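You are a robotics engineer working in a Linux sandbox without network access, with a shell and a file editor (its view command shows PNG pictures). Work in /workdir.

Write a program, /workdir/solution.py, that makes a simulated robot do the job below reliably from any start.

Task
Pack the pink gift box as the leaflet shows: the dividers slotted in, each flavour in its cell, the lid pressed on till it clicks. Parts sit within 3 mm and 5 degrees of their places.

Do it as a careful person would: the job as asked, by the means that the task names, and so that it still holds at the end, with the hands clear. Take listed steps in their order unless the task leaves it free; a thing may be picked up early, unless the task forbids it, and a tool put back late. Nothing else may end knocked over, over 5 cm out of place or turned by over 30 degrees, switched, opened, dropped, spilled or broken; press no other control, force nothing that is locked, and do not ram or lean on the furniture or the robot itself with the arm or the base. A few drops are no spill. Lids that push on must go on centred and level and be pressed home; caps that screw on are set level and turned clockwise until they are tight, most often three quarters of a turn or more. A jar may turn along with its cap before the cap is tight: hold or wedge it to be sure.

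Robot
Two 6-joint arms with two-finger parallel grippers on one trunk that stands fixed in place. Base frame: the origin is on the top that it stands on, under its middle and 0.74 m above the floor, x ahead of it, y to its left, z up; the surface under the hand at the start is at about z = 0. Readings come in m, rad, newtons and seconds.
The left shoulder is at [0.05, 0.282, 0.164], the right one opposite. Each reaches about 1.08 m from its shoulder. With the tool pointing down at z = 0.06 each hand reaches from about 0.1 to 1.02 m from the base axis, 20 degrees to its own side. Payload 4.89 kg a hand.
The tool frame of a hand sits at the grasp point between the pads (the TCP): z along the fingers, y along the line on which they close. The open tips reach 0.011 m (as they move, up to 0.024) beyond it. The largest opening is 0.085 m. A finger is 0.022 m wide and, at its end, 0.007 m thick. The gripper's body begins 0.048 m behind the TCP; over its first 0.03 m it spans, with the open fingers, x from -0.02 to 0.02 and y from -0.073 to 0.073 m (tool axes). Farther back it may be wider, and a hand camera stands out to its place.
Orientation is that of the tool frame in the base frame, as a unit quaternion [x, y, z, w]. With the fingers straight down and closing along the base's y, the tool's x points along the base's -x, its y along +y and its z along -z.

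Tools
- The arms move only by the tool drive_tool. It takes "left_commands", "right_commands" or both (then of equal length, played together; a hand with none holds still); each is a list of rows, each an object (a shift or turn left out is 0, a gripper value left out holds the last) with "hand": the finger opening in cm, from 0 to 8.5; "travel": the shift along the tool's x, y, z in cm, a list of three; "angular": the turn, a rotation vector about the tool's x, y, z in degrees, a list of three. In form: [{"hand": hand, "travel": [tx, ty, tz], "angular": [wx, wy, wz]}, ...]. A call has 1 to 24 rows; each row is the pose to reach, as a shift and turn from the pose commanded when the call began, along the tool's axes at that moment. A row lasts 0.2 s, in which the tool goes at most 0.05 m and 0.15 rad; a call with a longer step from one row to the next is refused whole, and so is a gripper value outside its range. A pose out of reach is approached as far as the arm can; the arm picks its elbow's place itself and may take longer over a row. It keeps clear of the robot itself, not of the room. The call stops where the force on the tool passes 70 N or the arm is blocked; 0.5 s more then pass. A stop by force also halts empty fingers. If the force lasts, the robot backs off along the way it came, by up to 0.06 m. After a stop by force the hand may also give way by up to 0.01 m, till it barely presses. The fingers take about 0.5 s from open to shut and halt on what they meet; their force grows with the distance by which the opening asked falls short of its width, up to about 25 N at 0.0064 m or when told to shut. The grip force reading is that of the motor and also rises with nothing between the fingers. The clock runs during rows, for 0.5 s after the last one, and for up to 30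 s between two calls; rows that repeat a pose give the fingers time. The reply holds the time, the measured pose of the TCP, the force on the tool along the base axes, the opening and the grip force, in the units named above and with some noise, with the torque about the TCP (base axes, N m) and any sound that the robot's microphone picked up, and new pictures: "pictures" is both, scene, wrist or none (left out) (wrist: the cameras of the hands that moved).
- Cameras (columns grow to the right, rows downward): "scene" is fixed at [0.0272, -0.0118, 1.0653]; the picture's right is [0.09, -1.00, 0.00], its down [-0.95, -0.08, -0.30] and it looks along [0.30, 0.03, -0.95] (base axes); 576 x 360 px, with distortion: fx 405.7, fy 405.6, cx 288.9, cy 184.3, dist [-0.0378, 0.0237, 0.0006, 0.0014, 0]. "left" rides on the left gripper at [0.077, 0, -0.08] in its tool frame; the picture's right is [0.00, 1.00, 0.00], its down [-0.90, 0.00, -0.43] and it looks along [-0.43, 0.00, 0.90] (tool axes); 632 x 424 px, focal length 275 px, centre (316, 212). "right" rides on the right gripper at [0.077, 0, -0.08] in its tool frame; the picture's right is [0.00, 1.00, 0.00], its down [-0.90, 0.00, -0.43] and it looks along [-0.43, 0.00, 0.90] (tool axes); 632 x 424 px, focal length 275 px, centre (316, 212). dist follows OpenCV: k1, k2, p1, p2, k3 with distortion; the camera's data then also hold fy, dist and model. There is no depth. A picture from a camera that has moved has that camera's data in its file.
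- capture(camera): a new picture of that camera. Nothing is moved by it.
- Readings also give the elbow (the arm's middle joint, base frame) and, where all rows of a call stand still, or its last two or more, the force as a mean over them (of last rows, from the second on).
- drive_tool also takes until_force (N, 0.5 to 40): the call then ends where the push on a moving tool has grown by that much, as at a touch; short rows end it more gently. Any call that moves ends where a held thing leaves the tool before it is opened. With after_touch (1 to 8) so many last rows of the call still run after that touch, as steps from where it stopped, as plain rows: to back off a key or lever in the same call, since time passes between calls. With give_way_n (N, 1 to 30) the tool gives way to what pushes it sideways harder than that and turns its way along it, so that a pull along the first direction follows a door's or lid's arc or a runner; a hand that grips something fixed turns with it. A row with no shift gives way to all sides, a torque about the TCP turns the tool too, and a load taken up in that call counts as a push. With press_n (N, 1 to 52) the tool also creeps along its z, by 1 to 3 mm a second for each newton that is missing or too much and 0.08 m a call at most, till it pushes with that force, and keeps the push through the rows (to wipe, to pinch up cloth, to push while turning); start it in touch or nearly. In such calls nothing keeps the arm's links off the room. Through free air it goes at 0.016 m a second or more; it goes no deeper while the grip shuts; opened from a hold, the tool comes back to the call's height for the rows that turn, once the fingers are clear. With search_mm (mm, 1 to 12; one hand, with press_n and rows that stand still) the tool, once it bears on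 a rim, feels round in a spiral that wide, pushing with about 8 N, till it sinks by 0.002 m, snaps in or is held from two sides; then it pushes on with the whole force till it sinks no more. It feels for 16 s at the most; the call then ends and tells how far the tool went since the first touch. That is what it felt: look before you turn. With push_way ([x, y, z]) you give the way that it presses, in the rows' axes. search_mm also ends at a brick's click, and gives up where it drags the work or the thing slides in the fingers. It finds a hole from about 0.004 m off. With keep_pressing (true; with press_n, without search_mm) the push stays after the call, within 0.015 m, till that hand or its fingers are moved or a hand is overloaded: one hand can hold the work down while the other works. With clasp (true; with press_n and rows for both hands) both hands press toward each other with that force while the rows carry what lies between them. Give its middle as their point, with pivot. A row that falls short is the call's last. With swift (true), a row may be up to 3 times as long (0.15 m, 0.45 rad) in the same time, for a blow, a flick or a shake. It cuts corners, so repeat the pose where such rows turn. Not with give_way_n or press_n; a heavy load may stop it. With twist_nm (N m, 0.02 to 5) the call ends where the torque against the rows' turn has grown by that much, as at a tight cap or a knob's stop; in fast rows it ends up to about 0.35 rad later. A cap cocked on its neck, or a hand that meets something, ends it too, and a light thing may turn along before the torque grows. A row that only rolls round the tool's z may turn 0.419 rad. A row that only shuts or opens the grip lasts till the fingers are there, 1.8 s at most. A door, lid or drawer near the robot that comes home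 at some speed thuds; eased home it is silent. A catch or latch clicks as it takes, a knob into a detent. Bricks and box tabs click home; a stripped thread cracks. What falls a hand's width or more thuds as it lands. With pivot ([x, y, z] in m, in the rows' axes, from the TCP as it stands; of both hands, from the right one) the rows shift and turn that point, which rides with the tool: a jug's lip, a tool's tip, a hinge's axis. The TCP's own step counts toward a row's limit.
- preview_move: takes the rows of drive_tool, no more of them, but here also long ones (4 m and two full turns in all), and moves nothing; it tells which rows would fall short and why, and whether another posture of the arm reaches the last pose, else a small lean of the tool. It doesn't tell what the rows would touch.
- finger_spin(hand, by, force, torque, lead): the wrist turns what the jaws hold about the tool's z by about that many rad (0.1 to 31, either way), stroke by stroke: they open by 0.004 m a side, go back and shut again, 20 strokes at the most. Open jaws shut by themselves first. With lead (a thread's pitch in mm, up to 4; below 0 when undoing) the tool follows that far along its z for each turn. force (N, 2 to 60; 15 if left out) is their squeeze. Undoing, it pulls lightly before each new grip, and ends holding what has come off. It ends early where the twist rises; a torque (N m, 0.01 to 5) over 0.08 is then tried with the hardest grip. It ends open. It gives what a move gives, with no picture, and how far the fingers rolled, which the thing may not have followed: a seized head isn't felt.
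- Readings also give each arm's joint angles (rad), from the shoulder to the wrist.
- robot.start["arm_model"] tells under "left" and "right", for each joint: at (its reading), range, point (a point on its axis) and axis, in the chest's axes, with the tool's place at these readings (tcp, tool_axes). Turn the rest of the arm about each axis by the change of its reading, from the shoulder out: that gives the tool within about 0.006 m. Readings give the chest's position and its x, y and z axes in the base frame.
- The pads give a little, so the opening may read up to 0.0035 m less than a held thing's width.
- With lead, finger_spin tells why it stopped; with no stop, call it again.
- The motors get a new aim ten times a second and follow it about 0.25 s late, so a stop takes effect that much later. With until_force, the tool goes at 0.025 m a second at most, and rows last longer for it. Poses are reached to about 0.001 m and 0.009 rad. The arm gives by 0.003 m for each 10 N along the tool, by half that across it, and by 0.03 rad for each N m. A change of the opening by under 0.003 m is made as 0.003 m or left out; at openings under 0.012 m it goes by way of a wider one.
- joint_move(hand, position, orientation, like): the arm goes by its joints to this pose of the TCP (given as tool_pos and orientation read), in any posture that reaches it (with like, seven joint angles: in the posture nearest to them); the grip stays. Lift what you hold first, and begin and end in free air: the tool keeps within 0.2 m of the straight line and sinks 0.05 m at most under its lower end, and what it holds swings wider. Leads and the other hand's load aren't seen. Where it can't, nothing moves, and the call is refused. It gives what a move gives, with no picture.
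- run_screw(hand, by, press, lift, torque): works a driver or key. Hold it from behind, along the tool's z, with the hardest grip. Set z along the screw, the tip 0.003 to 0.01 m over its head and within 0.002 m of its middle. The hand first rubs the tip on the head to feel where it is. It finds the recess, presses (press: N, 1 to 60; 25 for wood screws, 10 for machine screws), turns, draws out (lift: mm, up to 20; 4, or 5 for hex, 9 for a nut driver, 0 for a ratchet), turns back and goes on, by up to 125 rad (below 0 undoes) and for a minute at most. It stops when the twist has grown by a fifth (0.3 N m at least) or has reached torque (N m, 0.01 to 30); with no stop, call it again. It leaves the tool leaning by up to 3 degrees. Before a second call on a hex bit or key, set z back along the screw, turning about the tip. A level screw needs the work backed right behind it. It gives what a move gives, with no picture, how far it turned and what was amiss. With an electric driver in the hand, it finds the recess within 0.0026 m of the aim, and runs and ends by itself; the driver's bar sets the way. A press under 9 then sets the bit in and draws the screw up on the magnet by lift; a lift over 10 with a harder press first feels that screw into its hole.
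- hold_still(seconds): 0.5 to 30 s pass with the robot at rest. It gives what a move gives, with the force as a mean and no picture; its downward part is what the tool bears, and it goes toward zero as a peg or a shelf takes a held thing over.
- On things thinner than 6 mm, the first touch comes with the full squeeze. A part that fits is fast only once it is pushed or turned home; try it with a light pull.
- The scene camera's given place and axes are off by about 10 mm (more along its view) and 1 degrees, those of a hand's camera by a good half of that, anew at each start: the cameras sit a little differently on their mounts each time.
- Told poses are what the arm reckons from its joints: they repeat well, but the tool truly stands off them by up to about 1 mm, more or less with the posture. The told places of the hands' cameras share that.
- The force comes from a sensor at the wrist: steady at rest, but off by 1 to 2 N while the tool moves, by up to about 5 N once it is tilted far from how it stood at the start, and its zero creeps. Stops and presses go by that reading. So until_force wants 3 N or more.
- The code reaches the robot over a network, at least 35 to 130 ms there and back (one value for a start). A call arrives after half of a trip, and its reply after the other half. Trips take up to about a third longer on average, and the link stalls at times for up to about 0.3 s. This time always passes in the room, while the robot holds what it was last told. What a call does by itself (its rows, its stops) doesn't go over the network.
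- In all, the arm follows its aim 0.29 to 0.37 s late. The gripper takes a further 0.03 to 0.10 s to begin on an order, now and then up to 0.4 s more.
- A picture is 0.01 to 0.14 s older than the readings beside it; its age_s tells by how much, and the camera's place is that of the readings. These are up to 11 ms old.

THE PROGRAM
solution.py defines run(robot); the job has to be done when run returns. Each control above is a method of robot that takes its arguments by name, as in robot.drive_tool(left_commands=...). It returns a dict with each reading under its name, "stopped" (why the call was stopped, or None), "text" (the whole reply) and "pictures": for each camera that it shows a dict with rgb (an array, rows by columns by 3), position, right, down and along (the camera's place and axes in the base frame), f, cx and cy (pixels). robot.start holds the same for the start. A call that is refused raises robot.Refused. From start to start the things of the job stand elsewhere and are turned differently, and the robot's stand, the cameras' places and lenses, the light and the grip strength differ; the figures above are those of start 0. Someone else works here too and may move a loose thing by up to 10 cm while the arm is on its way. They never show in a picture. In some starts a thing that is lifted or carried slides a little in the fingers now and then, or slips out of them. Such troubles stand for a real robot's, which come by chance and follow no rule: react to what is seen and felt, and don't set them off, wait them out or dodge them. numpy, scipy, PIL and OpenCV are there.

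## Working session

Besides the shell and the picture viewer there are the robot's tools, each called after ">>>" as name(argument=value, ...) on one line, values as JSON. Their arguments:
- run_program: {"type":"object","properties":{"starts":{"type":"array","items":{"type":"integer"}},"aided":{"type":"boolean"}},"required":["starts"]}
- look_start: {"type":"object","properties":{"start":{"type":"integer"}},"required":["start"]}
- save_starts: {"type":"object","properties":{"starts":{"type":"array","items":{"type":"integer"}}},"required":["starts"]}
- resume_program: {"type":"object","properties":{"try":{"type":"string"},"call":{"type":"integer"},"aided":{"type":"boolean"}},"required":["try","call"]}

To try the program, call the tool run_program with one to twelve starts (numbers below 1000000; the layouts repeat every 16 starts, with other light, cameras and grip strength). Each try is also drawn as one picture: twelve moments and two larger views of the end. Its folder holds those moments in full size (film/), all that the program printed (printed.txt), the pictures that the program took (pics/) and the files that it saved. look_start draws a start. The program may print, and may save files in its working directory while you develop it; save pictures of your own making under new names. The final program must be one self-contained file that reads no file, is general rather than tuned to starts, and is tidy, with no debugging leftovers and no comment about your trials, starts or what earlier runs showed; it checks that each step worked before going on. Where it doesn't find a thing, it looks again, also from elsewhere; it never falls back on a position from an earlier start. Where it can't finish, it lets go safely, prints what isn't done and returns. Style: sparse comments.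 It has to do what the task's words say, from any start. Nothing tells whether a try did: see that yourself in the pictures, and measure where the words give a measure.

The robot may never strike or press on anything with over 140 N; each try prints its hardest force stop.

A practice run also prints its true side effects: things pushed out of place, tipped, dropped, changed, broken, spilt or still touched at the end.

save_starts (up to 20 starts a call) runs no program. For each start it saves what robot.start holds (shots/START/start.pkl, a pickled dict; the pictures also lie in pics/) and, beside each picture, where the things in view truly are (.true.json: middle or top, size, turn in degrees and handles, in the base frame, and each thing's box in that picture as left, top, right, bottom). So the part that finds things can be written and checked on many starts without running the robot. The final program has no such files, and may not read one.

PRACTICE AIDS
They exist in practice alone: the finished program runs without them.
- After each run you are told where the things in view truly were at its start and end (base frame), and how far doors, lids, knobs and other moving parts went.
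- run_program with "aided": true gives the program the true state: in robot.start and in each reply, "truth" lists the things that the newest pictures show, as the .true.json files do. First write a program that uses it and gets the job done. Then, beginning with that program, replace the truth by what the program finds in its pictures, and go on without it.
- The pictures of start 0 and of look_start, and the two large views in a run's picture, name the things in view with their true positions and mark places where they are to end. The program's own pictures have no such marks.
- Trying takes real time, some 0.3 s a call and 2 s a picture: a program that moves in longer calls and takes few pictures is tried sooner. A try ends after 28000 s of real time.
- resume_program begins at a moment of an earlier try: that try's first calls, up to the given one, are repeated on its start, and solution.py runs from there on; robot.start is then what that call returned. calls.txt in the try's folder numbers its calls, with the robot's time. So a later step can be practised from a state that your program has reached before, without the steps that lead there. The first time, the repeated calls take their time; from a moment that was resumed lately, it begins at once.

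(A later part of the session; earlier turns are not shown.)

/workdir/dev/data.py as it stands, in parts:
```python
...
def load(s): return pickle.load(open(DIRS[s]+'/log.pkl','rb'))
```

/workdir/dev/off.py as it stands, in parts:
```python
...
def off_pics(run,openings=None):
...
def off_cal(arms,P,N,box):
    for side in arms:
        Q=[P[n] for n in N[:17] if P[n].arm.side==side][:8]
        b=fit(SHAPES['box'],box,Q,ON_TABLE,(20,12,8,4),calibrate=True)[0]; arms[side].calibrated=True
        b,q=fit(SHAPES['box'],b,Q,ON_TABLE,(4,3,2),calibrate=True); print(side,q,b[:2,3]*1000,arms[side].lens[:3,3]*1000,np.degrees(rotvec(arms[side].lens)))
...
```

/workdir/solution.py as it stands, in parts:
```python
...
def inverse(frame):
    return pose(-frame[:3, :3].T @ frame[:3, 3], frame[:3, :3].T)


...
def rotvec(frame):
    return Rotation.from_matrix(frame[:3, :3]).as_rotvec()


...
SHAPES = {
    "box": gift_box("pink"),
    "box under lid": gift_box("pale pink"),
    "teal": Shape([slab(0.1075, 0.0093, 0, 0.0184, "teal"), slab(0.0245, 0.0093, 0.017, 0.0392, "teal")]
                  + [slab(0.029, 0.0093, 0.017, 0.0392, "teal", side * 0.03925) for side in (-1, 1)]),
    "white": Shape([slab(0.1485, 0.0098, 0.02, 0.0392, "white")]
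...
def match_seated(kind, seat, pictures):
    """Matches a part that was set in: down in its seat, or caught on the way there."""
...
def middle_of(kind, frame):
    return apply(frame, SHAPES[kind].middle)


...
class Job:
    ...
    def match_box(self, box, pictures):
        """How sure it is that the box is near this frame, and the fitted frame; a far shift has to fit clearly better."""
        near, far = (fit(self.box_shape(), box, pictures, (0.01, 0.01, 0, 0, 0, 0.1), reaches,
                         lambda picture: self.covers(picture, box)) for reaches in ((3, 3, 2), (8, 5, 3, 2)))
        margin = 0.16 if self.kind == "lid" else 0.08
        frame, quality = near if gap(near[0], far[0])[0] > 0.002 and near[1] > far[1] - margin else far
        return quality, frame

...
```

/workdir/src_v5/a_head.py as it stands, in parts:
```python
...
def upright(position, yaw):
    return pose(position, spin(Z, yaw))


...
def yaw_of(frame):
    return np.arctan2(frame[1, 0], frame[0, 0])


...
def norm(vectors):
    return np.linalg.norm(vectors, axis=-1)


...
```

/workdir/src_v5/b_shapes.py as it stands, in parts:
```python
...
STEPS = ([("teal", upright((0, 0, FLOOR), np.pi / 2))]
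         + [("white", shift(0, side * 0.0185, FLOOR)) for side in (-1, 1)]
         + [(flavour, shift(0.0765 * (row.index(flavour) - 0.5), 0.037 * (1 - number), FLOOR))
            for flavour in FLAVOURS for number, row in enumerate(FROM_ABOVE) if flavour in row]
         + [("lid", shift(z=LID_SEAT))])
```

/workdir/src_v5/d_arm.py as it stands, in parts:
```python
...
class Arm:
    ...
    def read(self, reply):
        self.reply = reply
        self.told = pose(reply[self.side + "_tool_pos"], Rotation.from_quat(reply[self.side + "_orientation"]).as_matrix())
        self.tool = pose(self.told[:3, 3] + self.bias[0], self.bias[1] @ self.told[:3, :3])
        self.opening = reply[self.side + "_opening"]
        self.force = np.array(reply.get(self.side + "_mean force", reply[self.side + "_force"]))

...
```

View /tmp/a.png

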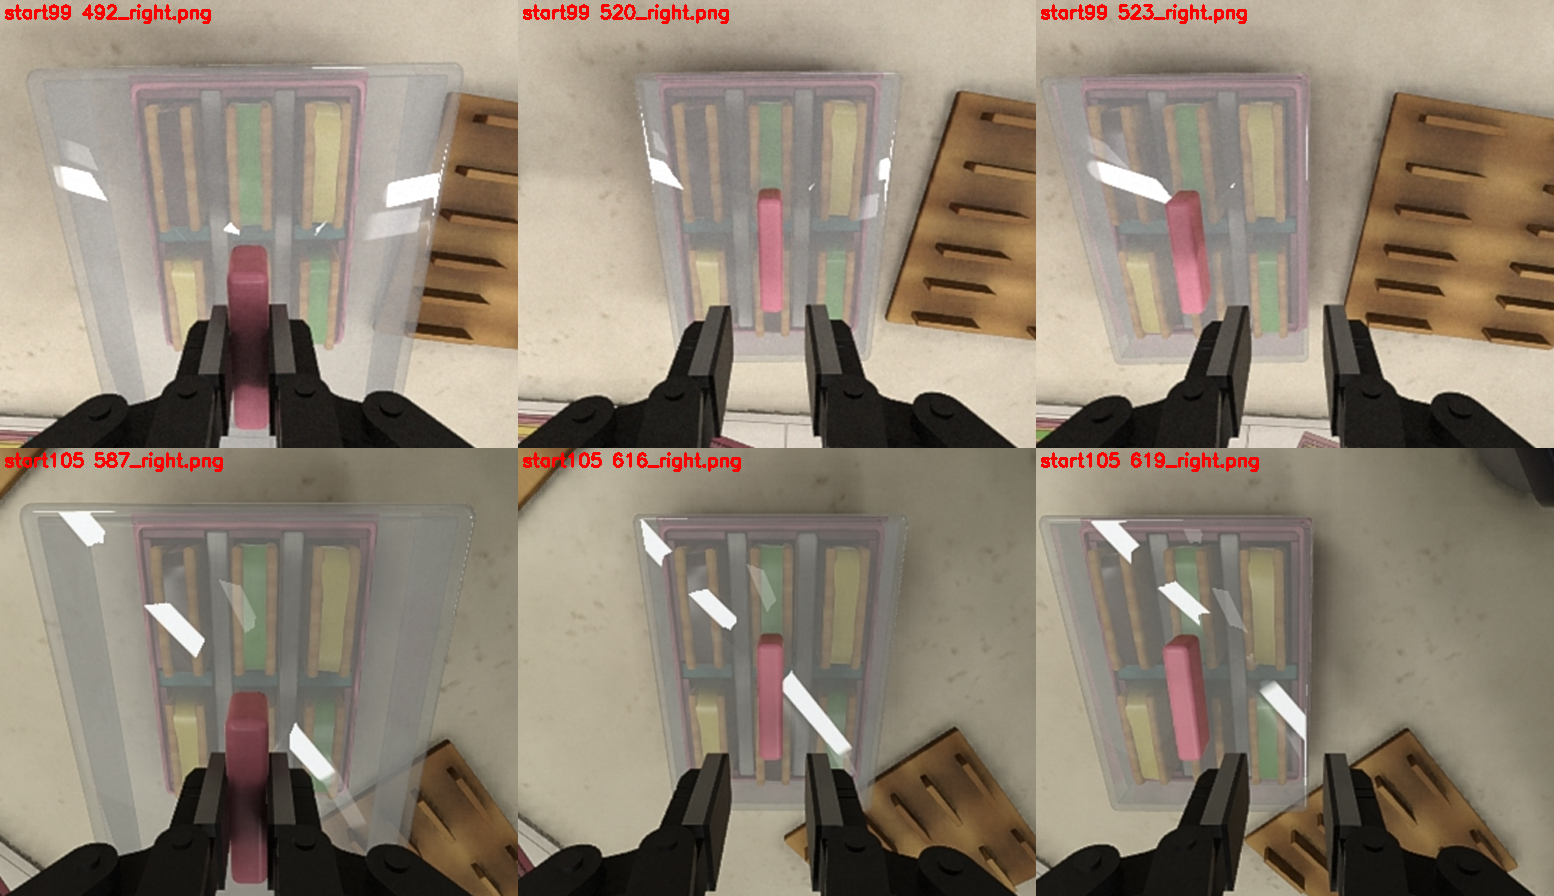

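```bash
cd /workdir/dev; cat > k94.py <<'E'
from off import *
D={
99:"b 282 70 23 5;t 282 70 24 95;w 281 88 24 5;w 284 51 24 5;p 318 110 35 -175;c 247 30 35 -175;p 244 67 35 -175;v 241 103 35 -175;c 320 73 35 -175",
100:"b 179 -51 23 180;t 179 -51 24 -90;w 180 -69 24 180;w 179 -32 24 180;p 140 -87 35 180;v 141 -14 35 180;c 141 -51 35 179;p 218 -51 35 180;v 217 -88 35 180;c 218 -14 35 180;l 179 -51 66 0",
101:"b 408 16 23 117;t 408 16 24 27;w 391 8 24 -63;w 424 24 24 117;p 356 34 35 -63;v 392 -35 35 -62;c 458 -2 35 -64;p 424 -18 35 -63;v 423 68 35 -63;c 390 50 35 -63;l 408 16 66 -64",
102:"b 344 -37 23 -8;t 344 -37 24 -97;w 346 -19 24 173;w 341 -56 24 -8;p 301 -68 35 172;v 378 -79 35 173;c 306 -32 35 172;p 383 -42 35 173;v 312 5 35 172;c 387 -6 35 172;l 344 -37 66 -8",
103:"b 203 -83 23 -63;t 203 -83 24 -153;w 187 -92 24 117;w 219 -74 24 117;p 153 -66 35 117;v 218 -31 35 -62;c 254 -100 35 117;p 222 -117 35 117;v 189 -134 35 117;c 186 -48 35 117;l 203 -83 66 117",
104:"b 417 8 23 -8;t 417 8 24 -98;w 420 26 24 -8;w 414 -10 24 -8;p 374 -22 35 -8;v 450 -34 35 172;c 379 13 35 -8;p 455 3 35 -8;v 384 50 35 -8;c 460 39 35 -8;l 417 8 66 -8",
105:"b 243 0 23 53;t 243 0 24 143;w 258 -10 24 53;w 229 12 24 -127;p 236 52 35 -127;v 191 -8 35 -127;c 250 -51 35 -126;p 220 -30 35 -127;v 295 9 35 -127;l 243 0 66 53",
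106:"b 118 159 23 109;t 118 159 24 -161;w 101 153 24 109;w 135 164 24 -71;p 131 122 35 109;v 141 206 35 -71;c 106 195 35 -71;p 71 183 35 -71;v 96 109 35 -71;c 166 135 35 -72;l 118 159 66 109",
107:"b 369 22 23 173;t 369 21 24 84;w 367 3 24 173;w 371 40 24 173;p 327 -11 35 -6;v 336 62 35 -6;c 331 26 35 -7;p 407 18 35 -7;v 403 -19 35 -7;c 412 55 35 -7;l 369 22 66 -7",
108:"b 319 75 23 90;t 319 75 24 -180;w 300 74 24 -90;w 338 75 24 -89;p 319 36 35 -90;v 356 113 35 -90;c 319 113 35 -89;p 282 113 35 -90;v 282 37 35 -90;c 356 37 35 -90;l 319 75 66 91",
109:"b 140 -63 23 -95;t 140 -63 24 -5;w 122 -61 24 85;w 158 -65 24 -95;p 136 -101 35 -95;v 180 -28 35 -96;c 173 -103 35 -95;p 106 -21 35 -95;v 99 -97 35 -95;c 143 -25 35 -95;l 140 -63 66 -95",
111:"b 282 5 23 83;t 282 5 24 -7;w 264 7 24 -97;w 300 2 24 -97;p 277 -33 35 -97;v 323 38 35 -97;c 286 42 35 -97;p 249 48 35 -97;v 241 -28 35 -97;c 314 -38 35 -97;l 282 5 66 -97"}
boxes={}
for s,txt in D.items():
    it=[(w[0],*map(float,w[1:])) for w in map(str.split,txt.split(';'))]; b=it[0]; res=[]
    for flip in (0,180):
        B=upright((b[1]/1e3,b[2]/1e3,0),np.radians(b[4]+flip)); e=[]
        for k,x,y,z,a in it[1:]:
            e.append(min((norm((B@pl)[:2,3]*1e3-(x,y)),abs((np.degrees(yaw_of(B@pl))-a+90)%180-90)) for n,pl in STEPS if n[0]==k))
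        res.append((*np.max(e,0).round(1),flip))
    r=min(res); boxes[s]=upright((b[1]/1e3,b[2]/1e3,0),np.radians(b[4]+r[2])); print(s,len(it)-1,'parts listed; worst %.1f mm %.1f deg'%r[:2])
print(open('off.py').read().split('def timeline')[1][-300:])
pickle.dump(boxes,open('/tmp/boxes.pkl','wb'))
E
python k94.py; grep -n "def match_seated" -A14 ../src/c_find.py; ls ../runs/039_start99/pics | grep png | sort -n | tr '\n' ' '; echo; ls ../runs/039_start105/pics | grep png | sort -n | tail -24| tr '\n' ' '
```

```text
99 8 parts listed; worst 1.1 mm 0.0 deg
100 10 parts listed; worst 1.2 mm 1.0 deg
101 10 parts listed; worst 1.8 mm 1.0 deg
102 10 parts listed; worst 1.3 mm 1.0 deg
103 10 parts listed; worst 1.6 mm 1.0 deg
104 10 parts listed; worst 1.3 mm 0.0 deg
105 9 parts listed; worst 1.9 mm 1.0 deg
106 10 parts listed; worst 1.9 mm 1.0 deg
107 10 parts listed; worst 1.5 mm 1.0 deg
108 10 parts listed; worst 1.1 mm 1.0 deg
109 10 parts listed; worst 1.4 mm 1.0 deg
111 10 parts listed; worst 1.2 mm 0.0 deg
; out=[]; t0=0; cur=0
    for l in L:
        t=float(l[1])
        if l[3].startswith('cap'):
            cur=next(it,0); s='[%d/%s]'%(cur,l[0])
        elif l[3].startswith('pre'): s=''
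        else: s='%.1f'%(t-t0)
        t0=t
        if lo<=cur<=hi and s: out.append(s)
    print(' '.join(out))

128:def match_seated(kind, seat, pictures):
129-    """Matches a part that was set in: down in its seat, or caught on the way there."""
130-    shape, hidden = SHAPES[kind], 0.047 if kind in FLAVOURS else 0.036
131-    sure, frame = match(shape.above(hidden), seat, pictures, (0.003, 0.003, 0.0005, 0.01, 0.005, 0.05))
132-    found, centre = [(sure + 0.06, frame)], shift(*shape.middle)
133-    for high, pitch in itertools.product((0.004, 0.008, 0.016, 0.028, 0.04), (0, 0.25, -0.25, 0.5, -0.5) if kind in FLAVOURS else (0,)):
134-        start = seat @ shift(z=high) @ centre @ turn(Y, pitch) @ inverse(centre)
135-        sure, frame = match(shape.above(hidden - high), start, pictures, (0.003, 0.003, 0.004, 0.02, 0.1, 0.05))
136-        heights = apply(inverse(seat) @ frame, shape.corners)[:, 2]
137-        if heights.mean() - shape.middle[2] > 0.0035 and heights.min() > shape.corners[:, 2].min() - 0.002:
138-            found.append((sure, frame))
139-    match_seated.last = found  #DBG
140-    return ranked(found)[0]
141-
142-
000_left.png 000_right.png 000_scene.png 008_left.png 012_left.png 015_left.png 019_left.png 022_left.png 026_left.png 030_left.png 033_left.png 041_right.png 044_right.png 048_right.png 051_right.png 057_right.png 060_right.png 064_right.png 067_right.png 075_right.png 078_right.png 089_right.png 092_right.png 110_right.png 113_right.png 120_right.png 123_right.png 133_right.png 136_right.png 152_right.png 155_right.png 161_right.png 164_right.png 175_right.png 178_right.png 188_right.png 191_right.png 221_right.png 224_right.png 229_right.png 232_right.png 242_right.png 244_right.png 260_right.png 263_right.png 270_right.png 273_right.png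 283_right.png 285_right.png 300_right.png 303_right.png 309_right.png 312_right.png 323_right.png 328_right.png 331_right.png 341_right.png 343_right.png 358_right.png 361_right.png 366_right.png 369_right.png 379_right.png 381_right.png 396_right.png 399_right.png 404_right.png 407_right.png 417_right.png 419_right.png 434_right.png 437_right.png 442_right.png 445_right.png 454_right.png 456_right.png 471_right.png 474_right.png 479_right.png 482_right.png 492_right.png 494_right.png 520_right.png 523_right.png 
457_left.png 460_left.png 470_left.png 472_left.png 487_left.png 490_left.png 501_right.png 505_right.png 514_right.png 516_right.png 530_right.png 533_right.png 538_right.png 541_right.png 550_right.png 552_right.png 567_right.png 570_right.png 575_right.png 578_right.png 587_right.png 589_right.png 616_right.png 619_right.png 
```

```bash
cd /workdir/dev; cat > k95.py <<'E'
from off import *
boxes=pickle.load(open('/tmp/boxes.pkl','rb'))
for s,start,checks in ((99,upright((.282,.069,0),np.radians(5)),[('vanilla',(434,437)),('vanilla',(471,474)),('lid',(520,523))]),(105,upright((.244,-.001,0),np.radians(54)),[('chocolate',(567,570)),('lid',(616,619))])):
    arms,P,N=off_pics(f'039_start{s}'); off_cal(arms,P,N,start)
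    for k,ns in checks:
        Q=[P[n] for n in ns]
        for p in Q: p.opening=0.03
        j=Job.__new__(Job); j.held=None; j.packed={i:st for i,st in enumerate(STEPS[:9])}; j.kind=k
        q,B=j.match_box(boxes[s],Q)
        for n,pl in STEPS:
            if n==k:
                sure,f=match_seated(k,B@pl,Q); d=inverse(B@pl)@f
                print(s,k,ns,'at',((B@pl)[:2,3]*1e3).round(),'box %.2f sure %.2f'%(q,sure),'off mm',(middle_of(k,d)-SHAPES[k].middle)*1e3,'deg',np.degrees(rotvec(d)))
E
python k95.py; cmp ../solution.py ../final_v5.py && cmp ../solution.py ../runs/039_start99/solution.py && echo "solution.py = the file that ran"
```

```text
left 0.9978483693616008 [280.87  67.37] [-0.6   1.21  1.29] [ 0.12 -0.41 -0.09]
right 0.9942760254806101 [281.28  69.57] [ 3.63  4.36 -6.74] [ 0.08 -0.02  0.61]
99 vanilla (434, 437) at [322.  35.] box 0.99 sure 1.03 off mm [0.74 0.28 0.05] deg [-0.01  0.05 -0.14]
99 vanilla (434, 437) at [239. 103.] box 0.99 sure 0.89 off mm [-0.44 -0.19 -0.16] deg [-0.02  0.    0.29]
99 vanilla (471, 474) at [322.  35.] box 0.97 sure 0.96 off mm [ 0.83 -0.02  0.11] deg [ 0.05  0.04 -0.32]
99 vanilla (471, 474) at [240. 102.] box 0.97 sure 0.95 off mm [ 0.14 -0.22  0.26] deg [0.01 0.   0.19]
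99 lid (520, 523) at [282.  71.] box 0.61 sure 1.02 off mm [ 0.22 -0.22 -0.03] deg [-0.02  0.    0.26]
left 0.985569323558032 [243.86  -2.26] [ 2.03 -1.83 -4.77] [ 0.16 -0.09  0.71]
right 0.9952848963945988 [243.84  -0.65] [ 3.59  6.08 -2.15] [ 0.73 -0.19 -0.14]
105 chocolate (567, 570) at [249. -54.] box 1.00 sure 0.89 off mm [-0.97 -0.97  0.02] deg [-0.16 -0.02  0.14]
105 chocolate (567, 570) at [265.  30.] box 1.00 sure 1.05 off mm [-0.11 -0.44 -0.07] deg [-0.03  0.05  0.16]
105 lid (616, 619) at [243.   1.] box 0.63 sure 1.05 off mm [-0.04 -0.35 -0.07] deg [ 0.   -0.01 -0.05]
solution.py = the file that ran
```

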